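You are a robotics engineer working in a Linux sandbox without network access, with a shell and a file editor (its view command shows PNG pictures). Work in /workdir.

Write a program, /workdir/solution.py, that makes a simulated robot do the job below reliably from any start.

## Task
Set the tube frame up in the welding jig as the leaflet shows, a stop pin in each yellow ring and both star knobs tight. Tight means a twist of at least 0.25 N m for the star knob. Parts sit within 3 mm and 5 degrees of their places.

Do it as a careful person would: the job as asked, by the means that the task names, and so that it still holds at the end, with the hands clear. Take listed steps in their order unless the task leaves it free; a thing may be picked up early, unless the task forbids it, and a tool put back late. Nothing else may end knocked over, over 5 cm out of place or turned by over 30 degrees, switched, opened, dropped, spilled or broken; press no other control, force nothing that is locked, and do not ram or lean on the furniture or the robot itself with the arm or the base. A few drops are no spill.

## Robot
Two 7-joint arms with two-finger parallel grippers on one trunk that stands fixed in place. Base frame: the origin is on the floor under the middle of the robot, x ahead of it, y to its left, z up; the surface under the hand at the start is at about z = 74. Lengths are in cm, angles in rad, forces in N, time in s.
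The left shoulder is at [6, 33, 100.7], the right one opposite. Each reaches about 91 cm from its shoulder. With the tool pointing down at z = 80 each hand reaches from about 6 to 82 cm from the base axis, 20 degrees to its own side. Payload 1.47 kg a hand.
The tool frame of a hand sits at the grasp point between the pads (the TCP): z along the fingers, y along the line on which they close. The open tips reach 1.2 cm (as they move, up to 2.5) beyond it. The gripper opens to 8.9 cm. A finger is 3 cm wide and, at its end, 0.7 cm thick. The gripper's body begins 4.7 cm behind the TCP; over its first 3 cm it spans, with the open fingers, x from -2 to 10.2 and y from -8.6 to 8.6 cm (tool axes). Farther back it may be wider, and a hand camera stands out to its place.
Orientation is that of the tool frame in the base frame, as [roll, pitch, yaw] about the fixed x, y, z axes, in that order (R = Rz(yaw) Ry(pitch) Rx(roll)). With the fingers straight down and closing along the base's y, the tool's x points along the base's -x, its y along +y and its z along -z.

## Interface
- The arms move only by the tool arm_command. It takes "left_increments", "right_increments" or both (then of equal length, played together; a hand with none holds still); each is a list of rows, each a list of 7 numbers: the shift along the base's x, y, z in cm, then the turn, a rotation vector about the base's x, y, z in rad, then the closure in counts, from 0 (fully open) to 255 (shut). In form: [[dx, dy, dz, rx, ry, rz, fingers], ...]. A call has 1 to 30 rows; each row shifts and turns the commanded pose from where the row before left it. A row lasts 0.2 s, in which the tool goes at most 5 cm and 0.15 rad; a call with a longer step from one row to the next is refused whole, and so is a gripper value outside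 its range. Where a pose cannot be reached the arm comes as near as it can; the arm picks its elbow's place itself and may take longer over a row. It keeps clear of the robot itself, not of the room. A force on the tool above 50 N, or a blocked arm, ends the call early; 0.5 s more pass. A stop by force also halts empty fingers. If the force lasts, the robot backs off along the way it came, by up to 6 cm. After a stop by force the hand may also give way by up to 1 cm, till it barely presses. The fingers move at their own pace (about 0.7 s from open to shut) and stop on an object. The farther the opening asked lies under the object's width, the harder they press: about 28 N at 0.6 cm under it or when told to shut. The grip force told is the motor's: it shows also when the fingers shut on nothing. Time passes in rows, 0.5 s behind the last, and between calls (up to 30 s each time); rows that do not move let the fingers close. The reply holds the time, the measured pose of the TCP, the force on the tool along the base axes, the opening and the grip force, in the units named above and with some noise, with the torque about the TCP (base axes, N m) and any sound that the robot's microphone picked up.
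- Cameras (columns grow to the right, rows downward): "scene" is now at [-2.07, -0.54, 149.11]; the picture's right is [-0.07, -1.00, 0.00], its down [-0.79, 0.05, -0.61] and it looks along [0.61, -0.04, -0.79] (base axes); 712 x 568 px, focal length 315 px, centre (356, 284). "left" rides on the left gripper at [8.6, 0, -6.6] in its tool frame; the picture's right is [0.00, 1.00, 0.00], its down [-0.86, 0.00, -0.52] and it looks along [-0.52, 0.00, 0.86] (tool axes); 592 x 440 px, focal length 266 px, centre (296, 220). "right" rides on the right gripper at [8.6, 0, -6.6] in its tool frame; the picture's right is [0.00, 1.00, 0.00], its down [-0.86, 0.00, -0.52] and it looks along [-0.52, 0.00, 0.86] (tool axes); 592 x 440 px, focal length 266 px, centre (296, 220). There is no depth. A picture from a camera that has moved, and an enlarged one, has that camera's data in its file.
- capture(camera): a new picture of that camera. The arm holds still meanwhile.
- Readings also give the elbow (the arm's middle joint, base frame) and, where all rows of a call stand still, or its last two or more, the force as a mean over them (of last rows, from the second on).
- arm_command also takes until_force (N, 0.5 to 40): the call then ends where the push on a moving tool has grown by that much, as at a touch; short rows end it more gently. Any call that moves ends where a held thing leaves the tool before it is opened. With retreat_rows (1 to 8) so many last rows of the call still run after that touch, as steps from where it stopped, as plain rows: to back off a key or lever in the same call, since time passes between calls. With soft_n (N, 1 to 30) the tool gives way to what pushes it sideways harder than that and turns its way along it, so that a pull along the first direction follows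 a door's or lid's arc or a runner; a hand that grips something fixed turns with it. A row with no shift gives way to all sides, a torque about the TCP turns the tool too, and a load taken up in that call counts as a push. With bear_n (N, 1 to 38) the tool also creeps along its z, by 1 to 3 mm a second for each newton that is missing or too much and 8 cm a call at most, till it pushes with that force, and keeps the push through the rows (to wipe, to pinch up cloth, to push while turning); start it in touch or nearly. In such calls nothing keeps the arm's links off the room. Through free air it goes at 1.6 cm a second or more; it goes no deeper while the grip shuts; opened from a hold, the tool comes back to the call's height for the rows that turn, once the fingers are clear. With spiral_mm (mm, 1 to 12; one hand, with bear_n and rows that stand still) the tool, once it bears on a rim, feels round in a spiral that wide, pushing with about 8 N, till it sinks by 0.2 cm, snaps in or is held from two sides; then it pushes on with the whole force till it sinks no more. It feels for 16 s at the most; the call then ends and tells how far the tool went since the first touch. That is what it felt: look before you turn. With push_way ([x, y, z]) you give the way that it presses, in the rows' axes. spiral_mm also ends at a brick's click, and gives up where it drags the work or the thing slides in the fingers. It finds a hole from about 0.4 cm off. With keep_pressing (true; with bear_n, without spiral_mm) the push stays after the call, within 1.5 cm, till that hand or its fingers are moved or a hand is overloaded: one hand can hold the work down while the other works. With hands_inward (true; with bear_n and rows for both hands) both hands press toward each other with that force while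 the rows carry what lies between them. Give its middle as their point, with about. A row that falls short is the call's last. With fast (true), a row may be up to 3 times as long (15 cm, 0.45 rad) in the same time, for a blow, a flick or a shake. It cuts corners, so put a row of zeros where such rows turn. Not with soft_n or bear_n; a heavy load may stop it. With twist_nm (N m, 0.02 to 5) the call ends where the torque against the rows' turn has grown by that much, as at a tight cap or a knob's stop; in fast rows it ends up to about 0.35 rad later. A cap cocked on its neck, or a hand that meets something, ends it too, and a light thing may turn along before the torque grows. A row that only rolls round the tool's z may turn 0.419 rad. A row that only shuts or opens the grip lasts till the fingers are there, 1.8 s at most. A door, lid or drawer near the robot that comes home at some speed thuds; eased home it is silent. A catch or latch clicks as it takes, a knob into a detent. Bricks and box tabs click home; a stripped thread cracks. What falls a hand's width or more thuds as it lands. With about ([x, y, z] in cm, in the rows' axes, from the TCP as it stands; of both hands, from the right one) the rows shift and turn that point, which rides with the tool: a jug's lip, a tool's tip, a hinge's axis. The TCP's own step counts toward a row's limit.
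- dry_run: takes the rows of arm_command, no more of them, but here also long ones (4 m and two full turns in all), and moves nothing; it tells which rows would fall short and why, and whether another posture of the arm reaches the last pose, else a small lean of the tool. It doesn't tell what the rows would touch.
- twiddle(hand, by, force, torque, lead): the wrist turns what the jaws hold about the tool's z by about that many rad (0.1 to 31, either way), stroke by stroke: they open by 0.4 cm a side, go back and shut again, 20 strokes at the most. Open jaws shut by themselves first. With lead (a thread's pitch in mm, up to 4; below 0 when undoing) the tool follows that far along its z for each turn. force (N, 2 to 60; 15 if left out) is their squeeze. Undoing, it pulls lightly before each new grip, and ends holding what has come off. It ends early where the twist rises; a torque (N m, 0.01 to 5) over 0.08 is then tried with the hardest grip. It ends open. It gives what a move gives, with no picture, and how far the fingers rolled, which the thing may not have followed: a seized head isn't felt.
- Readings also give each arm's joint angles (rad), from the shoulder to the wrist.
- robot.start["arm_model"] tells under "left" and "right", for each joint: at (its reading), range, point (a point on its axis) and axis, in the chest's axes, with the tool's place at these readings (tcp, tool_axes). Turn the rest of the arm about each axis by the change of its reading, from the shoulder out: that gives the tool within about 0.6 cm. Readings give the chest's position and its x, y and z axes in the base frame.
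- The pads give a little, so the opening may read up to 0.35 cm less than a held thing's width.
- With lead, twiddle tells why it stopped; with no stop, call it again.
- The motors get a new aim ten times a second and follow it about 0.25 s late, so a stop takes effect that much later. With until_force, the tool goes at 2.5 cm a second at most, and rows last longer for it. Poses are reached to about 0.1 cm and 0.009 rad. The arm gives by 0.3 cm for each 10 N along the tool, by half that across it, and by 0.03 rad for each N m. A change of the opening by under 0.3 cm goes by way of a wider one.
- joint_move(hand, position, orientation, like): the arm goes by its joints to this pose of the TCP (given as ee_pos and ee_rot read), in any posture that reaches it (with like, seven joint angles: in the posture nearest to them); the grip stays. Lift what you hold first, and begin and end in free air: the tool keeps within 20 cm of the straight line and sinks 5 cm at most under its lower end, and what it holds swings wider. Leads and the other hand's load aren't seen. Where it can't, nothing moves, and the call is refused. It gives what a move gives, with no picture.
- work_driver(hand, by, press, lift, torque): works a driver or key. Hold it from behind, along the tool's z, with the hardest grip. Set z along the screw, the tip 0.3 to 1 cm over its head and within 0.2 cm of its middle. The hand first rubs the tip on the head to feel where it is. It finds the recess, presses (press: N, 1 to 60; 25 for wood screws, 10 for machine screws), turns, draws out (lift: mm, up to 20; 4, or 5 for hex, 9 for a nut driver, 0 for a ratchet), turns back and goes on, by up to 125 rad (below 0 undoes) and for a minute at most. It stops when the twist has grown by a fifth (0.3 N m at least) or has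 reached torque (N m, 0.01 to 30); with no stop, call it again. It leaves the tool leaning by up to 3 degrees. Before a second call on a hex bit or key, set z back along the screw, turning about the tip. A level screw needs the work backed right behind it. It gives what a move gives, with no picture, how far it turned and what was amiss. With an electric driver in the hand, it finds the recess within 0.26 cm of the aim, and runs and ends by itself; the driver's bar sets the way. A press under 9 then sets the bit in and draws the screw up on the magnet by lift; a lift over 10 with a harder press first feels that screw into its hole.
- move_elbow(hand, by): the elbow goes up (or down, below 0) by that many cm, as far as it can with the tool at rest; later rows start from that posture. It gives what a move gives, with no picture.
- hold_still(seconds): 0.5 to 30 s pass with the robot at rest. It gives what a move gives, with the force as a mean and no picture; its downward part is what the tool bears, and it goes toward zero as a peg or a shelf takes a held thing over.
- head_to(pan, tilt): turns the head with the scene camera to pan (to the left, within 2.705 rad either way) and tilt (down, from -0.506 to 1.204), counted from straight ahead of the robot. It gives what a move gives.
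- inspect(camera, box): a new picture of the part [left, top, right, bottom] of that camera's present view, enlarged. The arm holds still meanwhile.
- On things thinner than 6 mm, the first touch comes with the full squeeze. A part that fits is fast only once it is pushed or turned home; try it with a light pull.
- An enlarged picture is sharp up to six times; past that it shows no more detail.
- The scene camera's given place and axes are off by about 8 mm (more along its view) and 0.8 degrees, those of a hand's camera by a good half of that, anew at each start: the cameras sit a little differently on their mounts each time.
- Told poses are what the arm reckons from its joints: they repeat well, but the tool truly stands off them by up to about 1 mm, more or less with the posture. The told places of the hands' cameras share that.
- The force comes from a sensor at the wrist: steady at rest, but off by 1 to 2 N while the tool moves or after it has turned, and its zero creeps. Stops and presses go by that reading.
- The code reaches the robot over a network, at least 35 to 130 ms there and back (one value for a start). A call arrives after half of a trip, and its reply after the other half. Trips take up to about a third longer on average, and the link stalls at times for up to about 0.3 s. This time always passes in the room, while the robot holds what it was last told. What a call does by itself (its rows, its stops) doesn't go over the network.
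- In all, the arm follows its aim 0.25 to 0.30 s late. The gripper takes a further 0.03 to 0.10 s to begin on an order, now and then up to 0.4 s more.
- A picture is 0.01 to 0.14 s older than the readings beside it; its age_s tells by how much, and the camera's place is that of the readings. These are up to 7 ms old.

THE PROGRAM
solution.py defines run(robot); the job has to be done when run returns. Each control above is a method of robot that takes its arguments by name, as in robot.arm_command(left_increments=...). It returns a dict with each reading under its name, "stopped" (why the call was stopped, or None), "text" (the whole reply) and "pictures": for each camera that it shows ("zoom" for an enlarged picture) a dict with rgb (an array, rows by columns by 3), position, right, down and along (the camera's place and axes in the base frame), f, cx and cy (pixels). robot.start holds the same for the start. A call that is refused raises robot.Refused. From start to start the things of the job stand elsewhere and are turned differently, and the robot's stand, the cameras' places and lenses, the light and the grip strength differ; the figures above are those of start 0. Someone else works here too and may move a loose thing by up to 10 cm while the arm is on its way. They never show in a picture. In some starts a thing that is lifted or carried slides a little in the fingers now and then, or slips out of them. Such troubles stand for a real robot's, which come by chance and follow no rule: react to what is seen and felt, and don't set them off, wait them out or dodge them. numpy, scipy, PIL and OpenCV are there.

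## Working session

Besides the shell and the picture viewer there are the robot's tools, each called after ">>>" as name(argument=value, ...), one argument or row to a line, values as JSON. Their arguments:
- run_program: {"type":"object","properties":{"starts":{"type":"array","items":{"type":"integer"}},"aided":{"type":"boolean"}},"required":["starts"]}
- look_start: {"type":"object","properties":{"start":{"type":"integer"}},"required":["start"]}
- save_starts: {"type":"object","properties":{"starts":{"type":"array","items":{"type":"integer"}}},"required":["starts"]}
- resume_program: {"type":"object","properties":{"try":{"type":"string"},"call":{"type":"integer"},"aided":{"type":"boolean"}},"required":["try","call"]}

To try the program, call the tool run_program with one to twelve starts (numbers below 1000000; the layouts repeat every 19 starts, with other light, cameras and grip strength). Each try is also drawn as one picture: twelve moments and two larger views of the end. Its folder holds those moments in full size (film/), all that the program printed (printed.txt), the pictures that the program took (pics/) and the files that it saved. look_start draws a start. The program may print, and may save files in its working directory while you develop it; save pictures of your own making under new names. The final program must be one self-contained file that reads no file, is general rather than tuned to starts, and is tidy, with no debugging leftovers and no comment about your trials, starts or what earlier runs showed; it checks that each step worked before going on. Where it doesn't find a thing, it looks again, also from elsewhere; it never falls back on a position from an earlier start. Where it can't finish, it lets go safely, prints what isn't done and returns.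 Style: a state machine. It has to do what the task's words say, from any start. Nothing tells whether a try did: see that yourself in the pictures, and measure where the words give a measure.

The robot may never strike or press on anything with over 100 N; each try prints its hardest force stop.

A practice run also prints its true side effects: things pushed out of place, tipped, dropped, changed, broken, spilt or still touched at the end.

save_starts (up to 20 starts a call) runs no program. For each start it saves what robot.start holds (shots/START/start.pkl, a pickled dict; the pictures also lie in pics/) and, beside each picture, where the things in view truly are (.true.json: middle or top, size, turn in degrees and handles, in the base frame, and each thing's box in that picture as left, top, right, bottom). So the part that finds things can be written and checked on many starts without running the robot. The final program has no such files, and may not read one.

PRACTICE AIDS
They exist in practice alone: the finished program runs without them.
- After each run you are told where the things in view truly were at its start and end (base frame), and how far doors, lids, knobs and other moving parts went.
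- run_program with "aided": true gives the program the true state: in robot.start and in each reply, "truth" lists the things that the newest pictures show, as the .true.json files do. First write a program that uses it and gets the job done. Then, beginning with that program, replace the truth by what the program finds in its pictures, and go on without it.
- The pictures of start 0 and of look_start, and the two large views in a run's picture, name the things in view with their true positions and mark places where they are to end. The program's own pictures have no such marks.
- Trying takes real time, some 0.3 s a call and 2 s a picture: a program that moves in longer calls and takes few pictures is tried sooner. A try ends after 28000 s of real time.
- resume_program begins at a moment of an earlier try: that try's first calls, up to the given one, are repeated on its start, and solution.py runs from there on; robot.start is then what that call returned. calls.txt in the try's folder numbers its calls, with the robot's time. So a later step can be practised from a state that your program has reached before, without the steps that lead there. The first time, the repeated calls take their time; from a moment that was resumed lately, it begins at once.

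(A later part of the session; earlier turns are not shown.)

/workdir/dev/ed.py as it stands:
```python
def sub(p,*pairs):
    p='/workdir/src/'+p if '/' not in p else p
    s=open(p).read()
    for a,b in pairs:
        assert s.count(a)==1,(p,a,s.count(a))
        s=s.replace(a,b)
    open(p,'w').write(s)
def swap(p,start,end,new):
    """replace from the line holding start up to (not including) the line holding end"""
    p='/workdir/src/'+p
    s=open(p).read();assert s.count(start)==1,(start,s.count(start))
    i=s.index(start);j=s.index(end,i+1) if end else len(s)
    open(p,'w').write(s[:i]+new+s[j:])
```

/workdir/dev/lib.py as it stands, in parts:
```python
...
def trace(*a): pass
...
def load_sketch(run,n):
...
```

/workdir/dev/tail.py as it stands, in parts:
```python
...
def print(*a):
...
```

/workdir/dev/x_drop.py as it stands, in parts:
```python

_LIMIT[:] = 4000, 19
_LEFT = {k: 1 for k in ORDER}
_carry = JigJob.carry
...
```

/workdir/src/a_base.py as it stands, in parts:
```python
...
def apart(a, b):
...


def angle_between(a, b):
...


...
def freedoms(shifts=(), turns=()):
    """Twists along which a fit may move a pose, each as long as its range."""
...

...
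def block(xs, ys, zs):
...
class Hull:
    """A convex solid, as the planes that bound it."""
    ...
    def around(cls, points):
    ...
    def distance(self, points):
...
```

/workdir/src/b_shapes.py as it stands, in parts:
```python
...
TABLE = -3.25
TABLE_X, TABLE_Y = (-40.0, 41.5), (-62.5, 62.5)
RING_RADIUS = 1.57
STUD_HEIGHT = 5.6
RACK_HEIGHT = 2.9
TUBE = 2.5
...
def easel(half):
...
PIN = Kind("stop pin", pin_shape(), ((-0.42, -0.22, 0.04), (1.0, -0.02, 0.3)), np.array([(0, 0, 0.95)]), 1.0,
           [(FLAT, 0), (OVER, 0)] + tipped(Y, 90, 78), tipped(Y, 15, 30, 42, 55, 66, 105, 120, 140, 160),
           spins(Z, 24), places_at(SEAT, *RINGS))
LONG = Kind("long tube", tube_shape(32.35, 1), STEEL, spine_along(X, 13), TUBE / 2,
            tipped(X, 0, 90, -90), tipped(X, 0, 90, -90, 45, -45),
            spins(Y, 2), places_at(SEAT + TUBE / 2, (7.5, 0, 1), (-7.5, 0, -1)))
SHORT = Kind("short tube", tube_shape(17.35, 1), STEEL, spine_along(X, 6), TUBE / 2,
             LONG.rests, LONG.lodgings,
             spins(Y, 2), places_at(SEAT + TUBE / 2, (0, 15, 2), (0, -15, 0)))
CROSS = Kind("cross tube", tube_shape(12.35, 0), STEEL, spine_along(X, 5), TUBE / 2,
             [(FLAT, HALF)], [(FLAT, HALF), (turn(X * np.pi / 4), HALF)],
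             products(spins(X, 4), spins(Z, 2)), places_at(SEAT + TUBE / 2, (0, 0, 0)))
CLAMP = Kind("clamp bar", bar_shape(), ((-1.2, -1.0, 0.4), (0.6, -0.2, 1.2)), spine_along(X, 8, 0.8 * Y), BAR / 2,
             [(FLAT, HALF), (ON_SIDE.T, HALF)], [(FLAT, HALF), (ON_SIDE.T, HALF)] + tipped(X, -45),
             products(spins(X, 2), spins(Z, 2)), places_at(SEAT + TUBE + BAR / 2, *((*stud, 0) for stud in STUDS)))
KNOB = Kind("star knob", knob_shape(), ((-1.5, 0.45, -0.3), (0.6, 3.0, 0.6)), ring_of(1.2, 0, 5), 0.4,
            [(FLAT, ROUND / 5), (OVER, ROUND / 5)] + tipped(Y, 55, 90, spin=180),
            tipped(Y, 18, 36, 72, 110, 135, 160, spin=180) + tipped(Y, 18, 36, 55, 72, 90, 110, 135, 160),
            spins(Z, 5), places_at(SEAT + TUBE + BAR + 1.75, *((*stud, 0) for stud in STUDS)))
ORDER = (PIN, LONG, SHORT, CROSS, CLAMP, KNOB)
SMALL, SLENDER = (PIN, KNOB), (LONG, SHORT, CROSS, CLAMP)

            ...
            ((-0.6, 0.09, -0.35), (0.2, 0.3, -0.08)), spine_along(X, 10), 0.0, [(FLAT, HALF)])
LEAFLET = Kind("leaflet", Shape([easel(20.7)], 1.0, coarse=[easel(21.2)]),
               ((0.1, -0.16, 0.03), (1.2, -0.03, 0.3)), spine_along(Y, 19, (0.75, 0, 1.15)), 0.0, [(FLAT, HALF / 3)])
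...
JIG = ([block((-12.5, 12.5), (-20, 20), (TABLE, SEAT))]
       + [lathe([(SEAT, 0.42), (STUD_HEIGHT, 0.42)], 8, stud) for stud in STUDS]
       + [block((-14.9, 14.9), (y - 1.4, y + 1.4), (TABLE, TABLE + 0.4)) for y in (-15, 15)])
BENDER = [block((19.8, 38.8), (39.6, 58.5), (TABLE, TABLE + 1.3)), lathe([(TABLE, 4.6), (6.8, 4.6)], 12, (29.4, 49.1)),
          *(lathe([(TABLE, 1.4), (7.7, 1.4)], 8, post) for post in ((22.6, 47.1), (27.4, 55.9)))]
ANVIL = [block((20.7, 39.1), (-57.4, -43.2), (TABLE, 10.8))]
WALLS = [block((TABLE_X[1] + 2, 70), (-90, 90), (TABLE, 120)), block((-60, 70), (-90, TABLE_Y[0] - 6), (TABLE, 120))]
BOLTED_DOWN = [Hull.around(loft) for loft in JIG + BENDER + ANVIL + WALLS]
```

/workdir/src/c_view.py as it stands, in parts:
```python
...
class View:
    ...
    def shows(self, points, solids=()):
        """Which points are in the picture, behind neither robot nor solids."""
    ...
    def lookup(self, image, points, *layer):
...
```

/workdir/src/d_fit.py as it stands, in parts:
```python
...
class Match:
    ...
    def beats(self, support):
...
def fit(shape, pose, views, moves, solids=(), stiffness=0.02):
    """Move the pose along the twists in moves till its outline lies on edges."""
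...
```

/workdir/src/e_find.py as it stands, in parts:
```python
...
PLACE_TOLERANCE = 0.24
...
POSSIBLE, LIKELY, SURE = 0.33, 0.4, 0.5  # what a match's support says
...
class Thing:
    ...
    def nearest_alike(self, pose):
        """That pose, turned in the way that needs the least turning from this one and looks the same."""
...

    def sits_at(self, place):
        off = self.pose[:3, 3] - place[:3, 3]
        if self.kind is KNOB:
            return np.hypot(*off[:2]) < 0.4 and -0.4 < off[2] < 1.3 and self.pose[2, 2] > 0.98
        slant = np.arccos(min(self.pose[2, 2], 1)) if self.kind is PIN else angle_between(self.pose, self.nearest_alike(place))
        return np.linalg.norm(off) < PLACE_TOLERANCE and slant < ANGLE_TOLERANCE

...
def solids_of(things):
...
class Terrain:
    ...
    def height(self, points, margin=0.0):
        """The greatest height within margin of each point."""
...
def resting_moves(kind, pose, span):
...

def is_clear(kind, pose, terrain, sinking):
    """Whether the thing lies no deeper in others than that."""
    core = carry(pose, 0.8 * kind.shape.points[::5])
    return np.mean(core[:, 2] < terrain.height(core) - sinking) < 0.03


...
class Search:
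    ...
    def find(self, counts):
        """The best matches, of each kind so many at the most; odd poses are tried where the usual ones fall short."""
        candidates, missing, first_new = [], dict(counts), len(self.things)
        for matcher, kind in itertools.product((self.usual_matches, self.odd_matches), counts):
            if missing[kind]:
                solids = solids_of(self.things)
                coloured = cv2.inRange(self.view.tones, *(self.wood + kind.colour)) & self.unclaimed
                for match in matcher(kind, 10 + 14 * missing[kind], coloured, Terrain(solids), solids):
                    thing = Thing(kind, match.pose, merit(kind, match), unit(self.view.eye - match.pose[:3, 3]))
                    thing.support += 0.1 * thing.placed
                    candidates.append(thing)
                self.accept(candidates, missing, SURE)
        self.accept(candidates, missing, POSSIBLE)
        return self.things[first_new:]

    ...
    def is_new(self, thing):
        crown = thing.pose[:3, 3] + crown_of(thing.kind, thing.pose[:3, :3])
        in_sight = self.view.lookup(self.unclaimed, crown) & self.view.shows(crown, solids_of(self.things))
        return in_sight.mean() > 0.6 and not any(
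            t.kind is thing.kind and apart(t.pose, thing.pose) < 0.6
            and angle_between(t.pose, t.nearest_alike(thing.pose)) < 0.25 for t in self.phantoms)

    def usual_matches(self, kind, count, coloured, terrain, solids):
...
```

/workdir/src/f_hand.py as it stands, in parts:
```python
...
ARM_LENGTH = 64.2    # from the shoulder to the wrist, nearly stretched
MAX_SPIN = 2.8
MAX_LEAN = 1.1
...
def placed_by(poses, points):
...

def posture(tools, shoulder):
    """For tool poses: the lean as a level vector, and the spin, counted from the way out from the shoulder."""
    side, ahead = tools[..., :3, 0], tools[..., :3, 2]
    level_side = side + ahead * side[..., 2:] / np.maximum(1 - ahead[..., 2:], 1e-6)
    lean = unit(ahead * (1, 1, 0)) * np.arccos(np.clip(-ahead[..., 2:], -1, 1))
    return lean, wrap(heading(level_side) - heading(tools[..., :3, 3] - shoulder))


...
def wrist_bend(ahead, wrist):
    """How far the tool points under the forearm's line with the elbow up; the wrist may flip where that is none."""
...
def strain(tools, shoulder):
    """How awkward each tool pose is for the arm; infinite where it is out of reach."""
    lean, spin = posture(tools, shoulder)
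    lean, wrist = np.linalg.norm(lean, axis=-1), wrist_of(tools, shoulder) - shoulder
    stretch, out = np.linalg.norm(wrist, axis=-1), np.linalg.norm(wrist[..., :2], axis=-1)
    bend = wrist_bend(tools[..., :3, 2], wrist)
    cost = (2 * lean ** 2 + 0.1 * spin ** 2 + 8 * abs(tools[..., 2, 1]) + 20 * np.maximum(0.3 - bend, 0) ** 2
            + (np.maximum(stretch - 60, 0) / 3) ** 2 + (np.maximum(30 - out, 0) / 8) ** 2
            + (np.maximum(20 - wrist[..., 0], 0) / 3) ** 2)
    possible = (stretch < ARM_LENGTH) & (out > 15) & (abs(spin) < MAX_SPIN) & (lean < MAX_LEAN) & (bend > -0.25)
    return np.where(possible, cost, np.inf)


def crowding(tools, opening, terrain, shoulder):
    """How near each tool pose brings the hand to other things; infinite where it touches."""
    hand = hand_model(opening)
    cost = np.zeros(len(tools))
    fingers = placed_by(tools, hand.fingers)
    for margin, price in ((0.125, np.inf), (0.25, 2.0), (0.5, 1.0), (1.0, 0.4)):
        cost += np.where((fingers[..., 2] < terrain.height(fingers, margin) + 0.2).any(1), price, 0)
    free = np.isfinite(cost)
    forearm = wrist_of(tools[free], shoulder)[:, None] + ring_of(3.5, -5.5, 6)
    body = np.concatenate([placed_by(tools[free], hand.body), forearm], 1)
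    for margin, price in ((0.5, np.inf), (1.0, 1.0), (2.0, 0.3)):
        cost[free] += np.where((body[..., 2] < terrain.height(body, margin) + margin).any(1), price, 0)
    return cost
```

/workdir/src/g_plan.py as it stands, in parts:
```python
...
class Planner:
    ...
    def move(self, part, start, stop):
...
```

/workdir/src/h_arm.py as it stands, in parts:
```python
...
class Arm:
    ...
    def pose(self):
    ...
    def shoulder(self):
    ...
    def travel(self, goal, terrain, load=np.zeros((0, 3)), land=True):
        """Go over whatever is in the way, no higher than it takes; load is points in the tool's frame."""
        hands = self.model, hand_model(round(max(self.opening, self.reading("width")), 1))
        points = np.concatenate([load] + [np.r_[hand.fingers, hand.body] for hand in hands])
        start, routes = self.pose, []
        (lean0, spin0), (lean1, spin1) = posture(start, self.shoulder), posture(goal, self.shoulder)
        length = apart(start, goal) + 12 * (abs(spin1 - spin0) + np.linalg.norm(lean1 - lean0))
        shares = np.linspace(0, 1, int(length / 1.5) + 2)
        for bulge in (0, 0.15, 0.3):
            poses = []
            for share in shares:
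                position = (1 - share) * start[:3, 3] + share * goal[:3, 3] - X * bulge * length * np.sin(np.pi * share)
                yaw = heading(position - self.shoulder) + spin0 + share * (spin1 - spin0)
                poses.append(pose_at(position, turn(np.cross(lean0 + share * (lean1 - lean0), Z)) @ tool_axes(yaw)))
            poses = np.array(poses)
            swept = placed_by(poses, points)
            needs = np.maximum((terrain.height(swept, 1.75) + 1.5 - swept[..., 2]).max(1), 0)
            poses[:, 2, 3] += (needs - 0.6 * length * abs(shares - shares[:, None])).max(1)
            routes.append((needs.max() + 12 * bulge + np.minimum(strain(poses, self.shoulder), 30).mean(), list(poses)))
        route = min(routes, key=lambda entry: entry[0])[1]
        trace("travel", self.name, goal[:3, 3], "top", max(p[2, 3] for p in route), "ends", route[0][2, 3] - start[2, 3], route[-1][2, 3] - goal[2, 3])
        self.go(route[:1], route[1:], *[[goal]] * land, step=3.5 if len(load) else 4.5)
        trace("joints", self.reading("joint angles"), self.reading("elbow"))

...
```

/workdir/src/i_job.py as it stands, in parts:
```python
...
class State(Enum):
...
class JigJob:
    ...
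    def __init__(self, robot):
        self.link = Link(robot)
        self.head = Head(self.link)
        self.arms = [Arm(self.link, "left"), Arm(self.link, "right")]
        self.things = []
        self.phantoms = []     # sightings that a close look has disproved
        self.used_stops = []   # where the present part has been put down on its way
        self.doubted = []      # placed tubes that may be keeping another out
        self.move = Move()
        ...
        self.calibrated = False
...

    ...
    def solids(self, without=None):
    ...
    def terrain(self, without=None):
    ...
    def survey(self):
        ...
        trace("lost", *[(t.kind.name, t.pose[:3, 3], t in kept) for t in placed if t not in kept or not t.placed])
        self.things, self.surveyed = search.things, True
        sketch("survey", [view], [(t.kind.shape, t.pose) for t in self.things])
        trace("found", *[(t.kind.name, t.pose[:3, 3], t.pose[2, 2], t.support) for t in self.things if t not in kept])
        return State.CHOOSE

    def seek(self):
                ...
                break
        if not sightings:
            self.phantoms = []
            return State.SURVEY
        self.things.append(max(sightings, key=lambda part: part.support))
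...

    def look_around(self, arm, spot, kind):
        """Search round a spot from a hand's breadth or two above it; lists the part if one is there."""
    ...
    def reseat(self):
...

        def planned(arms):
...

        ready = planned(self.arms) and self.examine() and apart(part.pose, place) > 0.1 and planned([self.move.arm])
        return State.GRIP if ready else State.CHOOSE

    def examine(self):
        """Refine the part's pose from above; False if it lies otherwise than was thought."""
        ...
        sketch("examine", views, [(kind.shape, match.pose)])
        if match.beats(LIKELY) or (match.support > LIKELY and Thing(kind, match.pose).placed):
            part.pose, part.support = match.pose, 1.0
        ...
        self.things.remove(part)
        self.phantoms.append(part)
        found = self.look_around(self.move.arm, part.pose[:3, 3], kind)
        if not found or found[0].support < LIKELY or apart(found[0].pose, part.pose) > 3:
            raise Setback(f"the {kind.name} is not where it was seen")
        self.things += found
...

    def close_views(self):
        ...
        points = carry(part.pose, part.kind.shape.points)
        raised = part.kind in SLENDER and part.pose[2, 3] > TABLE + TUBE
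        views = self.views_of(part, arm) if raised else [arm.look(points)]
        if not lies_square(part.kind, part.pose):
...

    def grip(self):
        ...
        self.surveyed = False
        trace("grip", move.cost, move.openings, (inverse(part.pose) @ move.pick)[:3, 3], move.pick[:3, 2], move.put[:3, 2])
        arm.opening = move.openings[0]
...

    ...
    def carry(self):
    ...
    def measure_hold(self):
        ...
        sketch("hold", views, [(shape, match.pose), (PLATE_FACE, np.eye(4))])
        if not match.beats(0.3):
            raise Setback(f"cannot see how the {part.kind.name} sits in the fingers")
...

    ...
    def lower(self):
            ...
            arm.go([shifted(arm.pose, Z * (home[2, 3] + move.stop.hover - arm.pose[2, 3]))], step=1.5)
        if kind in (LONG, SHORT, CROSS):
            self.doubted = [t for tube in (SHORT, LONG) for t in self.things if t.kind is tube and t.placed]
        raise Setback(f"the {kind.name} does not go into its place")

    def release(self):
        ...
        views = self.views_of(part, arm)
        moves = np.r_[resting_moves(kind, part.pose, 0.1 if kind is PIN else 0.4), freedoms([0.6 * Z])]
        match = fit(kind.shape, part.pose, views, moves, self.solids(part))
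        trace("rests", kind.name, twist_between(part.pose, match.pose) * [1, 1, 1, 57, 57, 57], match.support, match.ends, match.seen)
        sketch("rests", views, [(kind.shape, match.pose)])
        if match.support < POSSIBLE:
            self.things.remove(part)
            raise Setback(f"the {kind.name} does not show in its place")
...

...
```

View /workdir/pics/m.png

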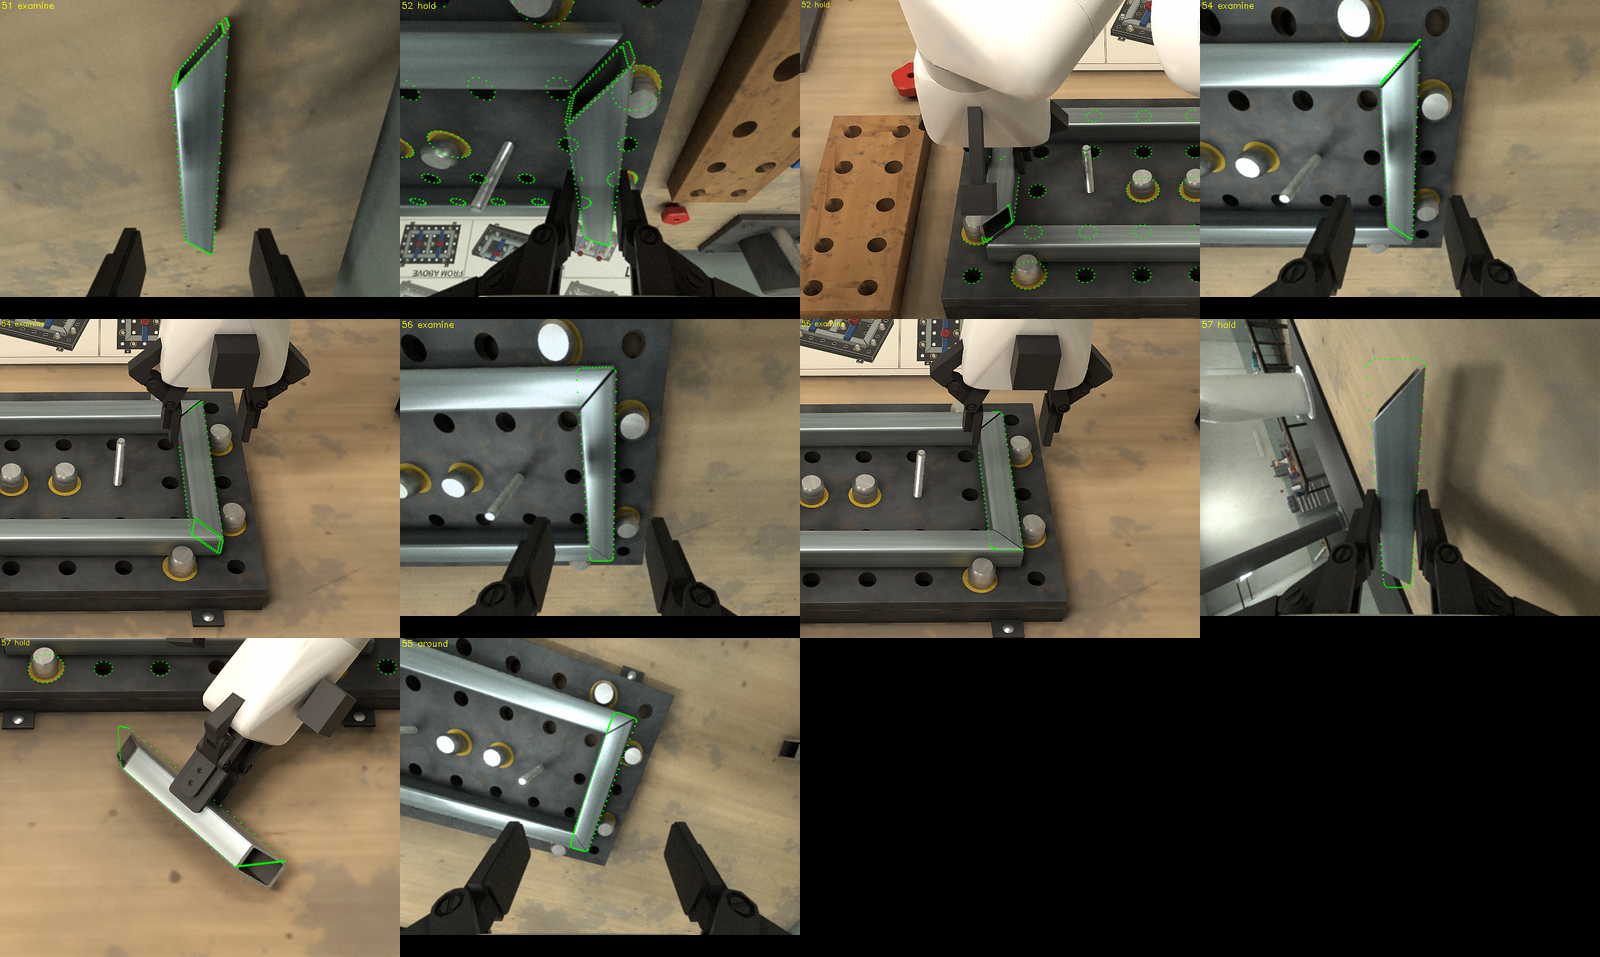

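```bash
cd /workdir && python3 - <<'E'
import sys;sys.path.insert(0,'dev')
from ed import *
sub('b_shapes.py',
("TABLE_X, TABLE_Y = (-40.0, 41.5), (-62.5, 62.5)\n","TABLE_X, TABLE_Y = (-40.0, 41.5), (-62.5, 62.5)\nBACK_WALL, SIDE_WALL = 43.5, -64.4\n"),
("coarse=[easel(21.2)]","coarse=[easel(21.8)]"),
("""WALLS = [block((TABLE_X[1] + 2, 70), (-90, 90), (TABLE, 120)), block((-60, 70), (-90, TABLE_Y[0] - 6), (TABLE, 120))]
BOLTED_DOWN = [Hull.around(loft) for loft in JIG + BENDER + ANVIL + WALLS]""",
"""BOLTED_DOWN = [Hull.around(loft) for loft in JIG + BENDER + ANVIL]"""))
sub('f_hand.py',
("""def posture(tools""","""def wall_gaps(points):
    \"\"\"How far each set of points keeps from the back wall and from the side wall.\"\"\"
    return np.stack([BACK_WALL - points[..., 0].max(-1), points[..., 1].min(-1) - SIDE_WALL], -1)


def posture(tools"""),
("""    bend = wrist_bend(tools[..., :3, 2], wrist)
    cost = (2 * lean ** 2 + 0.1 * spin ** 2 + 8 * abs(tools[..., 2, 1]) + 20 * np.maximum(0.3 - bend, 0) ** 2
            + (np.maximum(stretch - 60, 0) / 3) ** 2 + (np.maximum(30 - out, 0) / 8) ** 2
            + (np.maximum(20 - wrist[..., 0], 0) / 3) ** 2)
    possible = (stretch < ARM_LENGTH) & (out > 15) & (abs(spin) < MAX_SPIN) & (lean < MAX_LEAN) & (bend > -0.25)
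    return np.where(possible, cost, np.inf)
""","""    bend, off_wall = wrist_bend(tools[..., :3, 2], wrist), wrist[..., 1] + shoulder[1] - SIDE_WALL
    excesses = (stretch - 60) / 3, (30 - out) / 8, (20 - wrist[..., 0]) / 3, (16 - off_wall) / 2, (0.3 - bend) / 0.22
    cost = 2 * lean ** 2 + 0.1 * spin ** 2 + 8 * abs(tools[..., 2, 1]) + (np.maximum(excesses, 0) ** 2).sum(0)
    possible = stretch < ARM_LENGTH, out > 15, off_wall > 13, abs(spin) < MAX_SPIN, lean < MAX_LEAN, bend > -0.25
    return np.where(np.all(possible, axis=0), cost, np.inf)
"""),
("""        cost[free] += np.where((body[..., 2] < terrain.height(body, margin) + margin).any(1), price, 0)
""","""        close = (body[..., 2] < terrain.height(body, margin) + margin).any(1) | (wall_gaps(body) < 1 + margin).any(1)
        cost[free] += np.where(close, price, 0)
"""))
sub('h_arm.py',
("""            swept = placed_by(poses, points)
            needs = np.maximum((terrain.height(swept, 1.75) + 1.5 - swept[..., 2]).max(1), 0)
            poses[:, 2, 3] += (needs - 0.6 * length * abs(shares - shares[:, None])).max(1)
""","""            poses[:, :2, 3] += (np.maximum(1.5 - wall_gaps(placed_by(poses, points)), 0) - ramps[..., None]).max(1) * (-1, 1)
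            swept = placed_by(poses, points)
            needs = np.maximum((terrain.height(swept, 1.75) + 1.5 - swept[..., 2]).max(1), 0)
            poses[:, 2, 3] += (needs - ramps).max(1)
"""),
("""        for bulge in (0, 0.15, 0.3):""","""        ramps = 0.6 * length * abs(shares - shares[:, None])
        for bulge in (0, 0.15, 0.3):"""))
sub('e_find.py',
("""                    thing.support += 0.1 * thing.placed
""","""                    thing.support += 0.1 * (kind in SLENDER and thing.placed) - 0.12 * sum(map(thing.is_like, self.phantoms))
"""),
("""        in_sight = self.view.lookup(self.unclaimed, crown) & self.view.shows(crown, solids_of(self.things))
        return in_sight.mean() > 0.6 and not any(
            t.kind is thing.kind and apart(t.pose, thing.pose) < 0.6
            and angle_between(t.pose, t.nearest_alike(thing.pose)) < 0.25 for t in self.phantoms)
""","""        return np.mean(self.view.lookup(self.unclaimed, crown) & self.view.shows(crown, solids_of(self.things))) > 0.6
"""),
("""    def sits_at(self, place):""","""    def is_like(self, other):
        return (other.kind is self.kind and apart(other.pose, self.pose) < 0.8
                and angle_between(self.pose, self.nearest_alike(other.pose)) < 0.25)

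    def sits_at(self, place):"""))
sub('i_job.py',
("move.pick[:3, 2], move.put[:3, 2])","move.pick[:3, 2], move.stop and move.put[:3, 2])"),
("self.doubted = []      # placed tubes that may be keeping another out","self.doubted = []      # parts that seem to be in place, but need a close look"),
("""        self.things, self.surveyed = search.things, True
""","""        self.things, self.surveyed = search.things, True
        self.doubted += [t for t in self.things if t.placed and t not in kept]
"""),
("""        if not sightings:
            self.phantoms = []
            return""","""        if not sightings:
            self.phantoms = []
            return"""),
("""        self.phantoms.append(part)
        found = self.look_around(self.move.arm, part.pose[:3, 3], kind)
""","""        found = self.look_around(self.move.arm, part.pose[:3, 3], kind)
        self.phantoms.append(part)
"""),
("""        \"\"\"Measure a placed tube from close by, and set it in afresh unless it lies just right.\"\"\"""",
"""        \"\"\"Measure a placed part from close by; a tube is set in afresh unless it lies just right.\"\"\""""),
("""        ready = planned(self.arms) and self.examine() and apart(part.pose, place) > 0.1 and planned([self.move.arm])
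        return State.GRIP if ready else State.CHOOSE
""","""        astray = planned(self.arms) and self.examine() and part.kind in TUBES and apart(part.pose, place) > 0.12
        return State.GRIP if astray and planned([self.move.arm]) else State.CHOOSE
"""),
("""        if match.beats(LIKELY) or (match.support > LIKELY and Thing(kind, match.pose).placed):""",
"""        if match.support > SURE if Thing(kind, match.pose).placed else match.beats(LIKELY):"""),
("""        raised = part.kind in SLENDER and part.pose[2, 3] > TABLE + TUBE
""","""        raised = part.placed or (part.kind in SLENDER and part.pose[2, 3] > TABLE + TUBE)
"""),
("match.beats(0.3)","match.beats(0.25)"),
("""        if kind in (LONG, SHORT, CROSS):
            self.doubted = [t for tube in (SHORT, LONG) for t in self.things if t.kind is tube and t.placed]
""","""        if kind in TUBES:
            seated, = kind.shape.solids(self.seat)
            self.doubted = [t for t in self.things if seated.distance(carry(t.pose, t.kind.shape.points)).min() < 1]
"""),
("""        moves = np.r_[resting_moves(kind, part.pose, 0.1 if kind is PIN else 0.4), freedoms([0.6 * Z])]
        match = fit(kind.shape, part.pose, views, moves, self.solids(part))
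""","""        moves = resting_moves(kind, part.pose, 0.1 if kind is PIN else 0.4)
        match, proud = (fit(kind.shape, part.pose, views, freedom, self.solids(part))
                        for freedom in (moves, np.r_[moves, freedoms([0.6 * Z])]))
        trace("proud", proud.pose[2, 3] - match.pose[2, 3], proud.support - match.support)
        if proud.pose[2, 3] > match.pose[2, 3] + 0.2 and proud.support > match.support + 0.03:
            match = proud
"""),
("        if match.support < POSSIBLE:\n            self.things.remove","        if match.support < (SURE if kind in SMALL else LIKELY):\n            self.things.remove"))
sub('b_shapes.py',("SMALL, SLENDER = (PIN, KNOB), (LONG, SHORT, CROSS, CLAMP)","TUBES = (LONG, SHORT, CROSS)\nSMALL, SLENDER = (PIN, KNOB), (*TUBES, CLAMP)"))
E
python3 dev/build.py; cat > dev/t.py <<'E'
from lib import *
import re
cv2.setNumThreads(1)
out={}
for f in sorted(glob.glob('runs/01[57]*/trace.txt'))[int(sys.argv[1])::2]:
    r=f.split('/')[1]
    for n in re.findall(r'sketch (\d+) rests',open(f).read()):
        d=load_sketch(r,int(n));p=d['part'];k=p.kind;so=solids_of(d['others'])
        mv=resting_moves(k,p.pose,0.1 if k is PIN else 0.4)
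        a,b=(fit(k.shape,p.pose,d['views'],m,so) for m in (mv,np.r_[mv,freedoms([.6*Z])]))
        out.setdefault(k.name,[]).append((a.support,apart(a.pose,p.pose),b.pose[2,3]-a.pose[2,3],b.support-a.support))
for k,v in out.items():
    v=np.array(v);print(k,len(v),'support',np.sort(v[:,0])[:4],'off',np.sort(v[:,1])[-4:],'proud',v[np.argsort(v[:,2])[-3:],2:].ravel())
E
export OMP_NUM_THREADS=1; (python3 dev/t.py 0 > /tmp/a.txt & python3 dev/t.py 1 > /tmp/b.txt; wait); cat /tmp/a.txt /tmp/b.txt
```

```text
2164 lines
ATTR? capture 2157
stop pin 88 support [0.61 0.62 0.64 0.64] off [0.06 0.06 0.06 0.07] proud [0.07 0.06 0.51 0.14 0.52 0.2 ]
long tube 14 support [0.46 0.5  0.5  0.51] off [0.11 0.12 0.14 0.14] proud [0.1  0.1  0.1  0.11 0.1  0.09]
short tube 14 support [0.51 0.55 0.58 0.66] off [0.1  0.12 0.13 0.13] proud [ 0.04 -0.    0.1  -0.    0.14  0.06]
cross tube 7 support [0.64 0.68 0.71 0.78] off [0.03 0.04 0.04 0.05] proud [0.02 0.   0.03 0.   0.07 0.06]
clamp bar 14 support [0.65 0.66 0.7  0.72] off [0.11 0.13 0.13 0.14] proud [0.07 0.05 0.11 0.07 0.16 0.  ]
star knob 14 support [0.58 0.59 0.59 0.6 ] off [0.02 0.02 0.02 0.03] proud [0.11 0.11 0.12 0.11 0.13 0.14]
stop pin 100 support [0.52 0.61 0.63 0.63] off [0.06 0.06 0.06 0.07] proud [0.1  0.09 0.39 0.1  0.56 0.15]
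long tube 17 support [0.49 0.5  0.51 0.52] off [0.12 0.12 0.13 0.14] proud [0.09 0.07 0.09 0.08 0.1  0.09]
short tube 17 support [0.57 0.6  0.62 0.64] off [0.12 0.13 0.15 0.17] proud [0.02 0.01 0.03 0.01 0.07 0.06]
cross tube 8 support [0.66 0.66 0.67 0.71] off [0.05 0.05 0.07 0.13] proud [0.08 0.03 0.1  0.06 0.1  0.04]
clamp bar 17 support [0.59 0.62 0.63 0.7 ] off [0.12 0.12 0.13 0.14] proud [ 0.13 -0.01  0.16  0.1   0.22  0.07]
star knob 16 support [0.56 0.59 0.59 0.6 ] off [0.02 0.02 0.02 0.03] proud [0.12 0.15 0.12 0.14 0.12 0.11]
```

```bash
cd /workdir && grep -A4 -E "^rests stop pin \[[^ ]* [^ ]* 0\.[2-9]" runs/01[57]*/trace.txt | cut -c1-170 | grep -v "=="; python3 - <<'E'
import sys;sys.path.insert(0,'dev')
from ed import *
swap('i_job.py',"        match, proud = (fit(","        trace(\"rests\"","""        match = fit(kind.shape, part.pose, views, np.r_[moves, freedoms([0.6 * Z])], self.solids(part))
        if match.pose[2, 3] < part.pose[2, 3] - 0.05:
            match = fit(kind.shape, part.pose, views, moves, self.solids(part))
""")
sub('e_find.py',("np.linalg.norm(off) < PLACE_TOLERANCE","np.linalg.norm(off * (1, 1, 0.7)) < PLACE_TOLERANCE"))
sub('i_job.py',("""        if match.support > SURE if Thing(kind, match.pose).placed else match.beats(LIKELY):""",
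"""        if shows_in_place(kind, match) if Thing(kind, match.pose).placed else match.beats(LIKELY):"""),
("if match.support < (SURE if kind in SMALL else LIKELY):","if not shows_in_place(kind, match):"))
sub('e_find.py',("def is_clear(","""def shows_in_place(kind, match):
    return match.support > (SURE if kind in SMALL else LIKELY)


def is_clear("""))
E
python3 dev/build.py
```

```text
runs/015_start0/trace.txt:rests stop pin [-0.02 0.00 0.52 0.00 0.00 0.00] 0.89 1.00
runs/015_start0/trace.txt-sketch 25 rests
runs/015_start0/trace.txt-move stop pin right 0.62 True [-5.02 -17.50 0.42] [0.00 0.00 1.00] to [-5.00 -17.50 0.70] [0.00 0.00 1.00]
--
runs/015_start8/trace.txt:rests stop pin [0.00 0.02 0.51 0.00 0.00 0.00] 0.89 1.00
runs/015_start8/trace.txt-sketch 27 rests
runs/015_start8/trace.txt-move stop pin right 0.32 True [5.00 -17.48 0.41] [0.00 -0.00 1.00] to [5.00 -17.50 0.70] [-0.00 -0.00 1.00]
--
runs/015_start9/trace.txt:rests stop pin [0.01 -0.01 0.39 0.00 0.00 0.00] 0.84 1.00
runs/015_start9/trace.txt-sketch 28 rests
runs/015_start9/trace.txt-move stop pin left 0.32 True [-9.99 -12.51 0.29] [0.00 -0.00 1.00] to [-10.00 -12.50 0.70] [0.00 -0.00 1.00]
--
runs/017_start37/trace.txt:rests stop pin [-0.00 0.02 0.56 0.00 0.00 0.00] 0.68 0.45 1.29
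runs/017_start37/trace.txt-sketch 29 rests
runs/017_start37/trace.txt-move stop pin right 0.62 True [5.00 -17.48 0.46] [0.00 0.00 1.00] to [5.00 -17.50 -0.10] [0.00 0.00 1.00]
2166 lines
ATTR? capture 2159
```

```bash
cd /workdir && python3 - <<'E'
import sys;sys.path.insert(0,'dev')
from ed import *
sub('dev/x_drop.py',("_LEFT = {k: 1 for k in ORDER}","_LEFT = dict(zip(ORDER, np.random.default_rng().permutation([1, 1, 1, 0, 0, 0])))"),("4000, 19","2600, 12"))
E
python3 dev/build.py dev/x_drop.py
```

```text
2185 lines
ATTR? capture 2159
```

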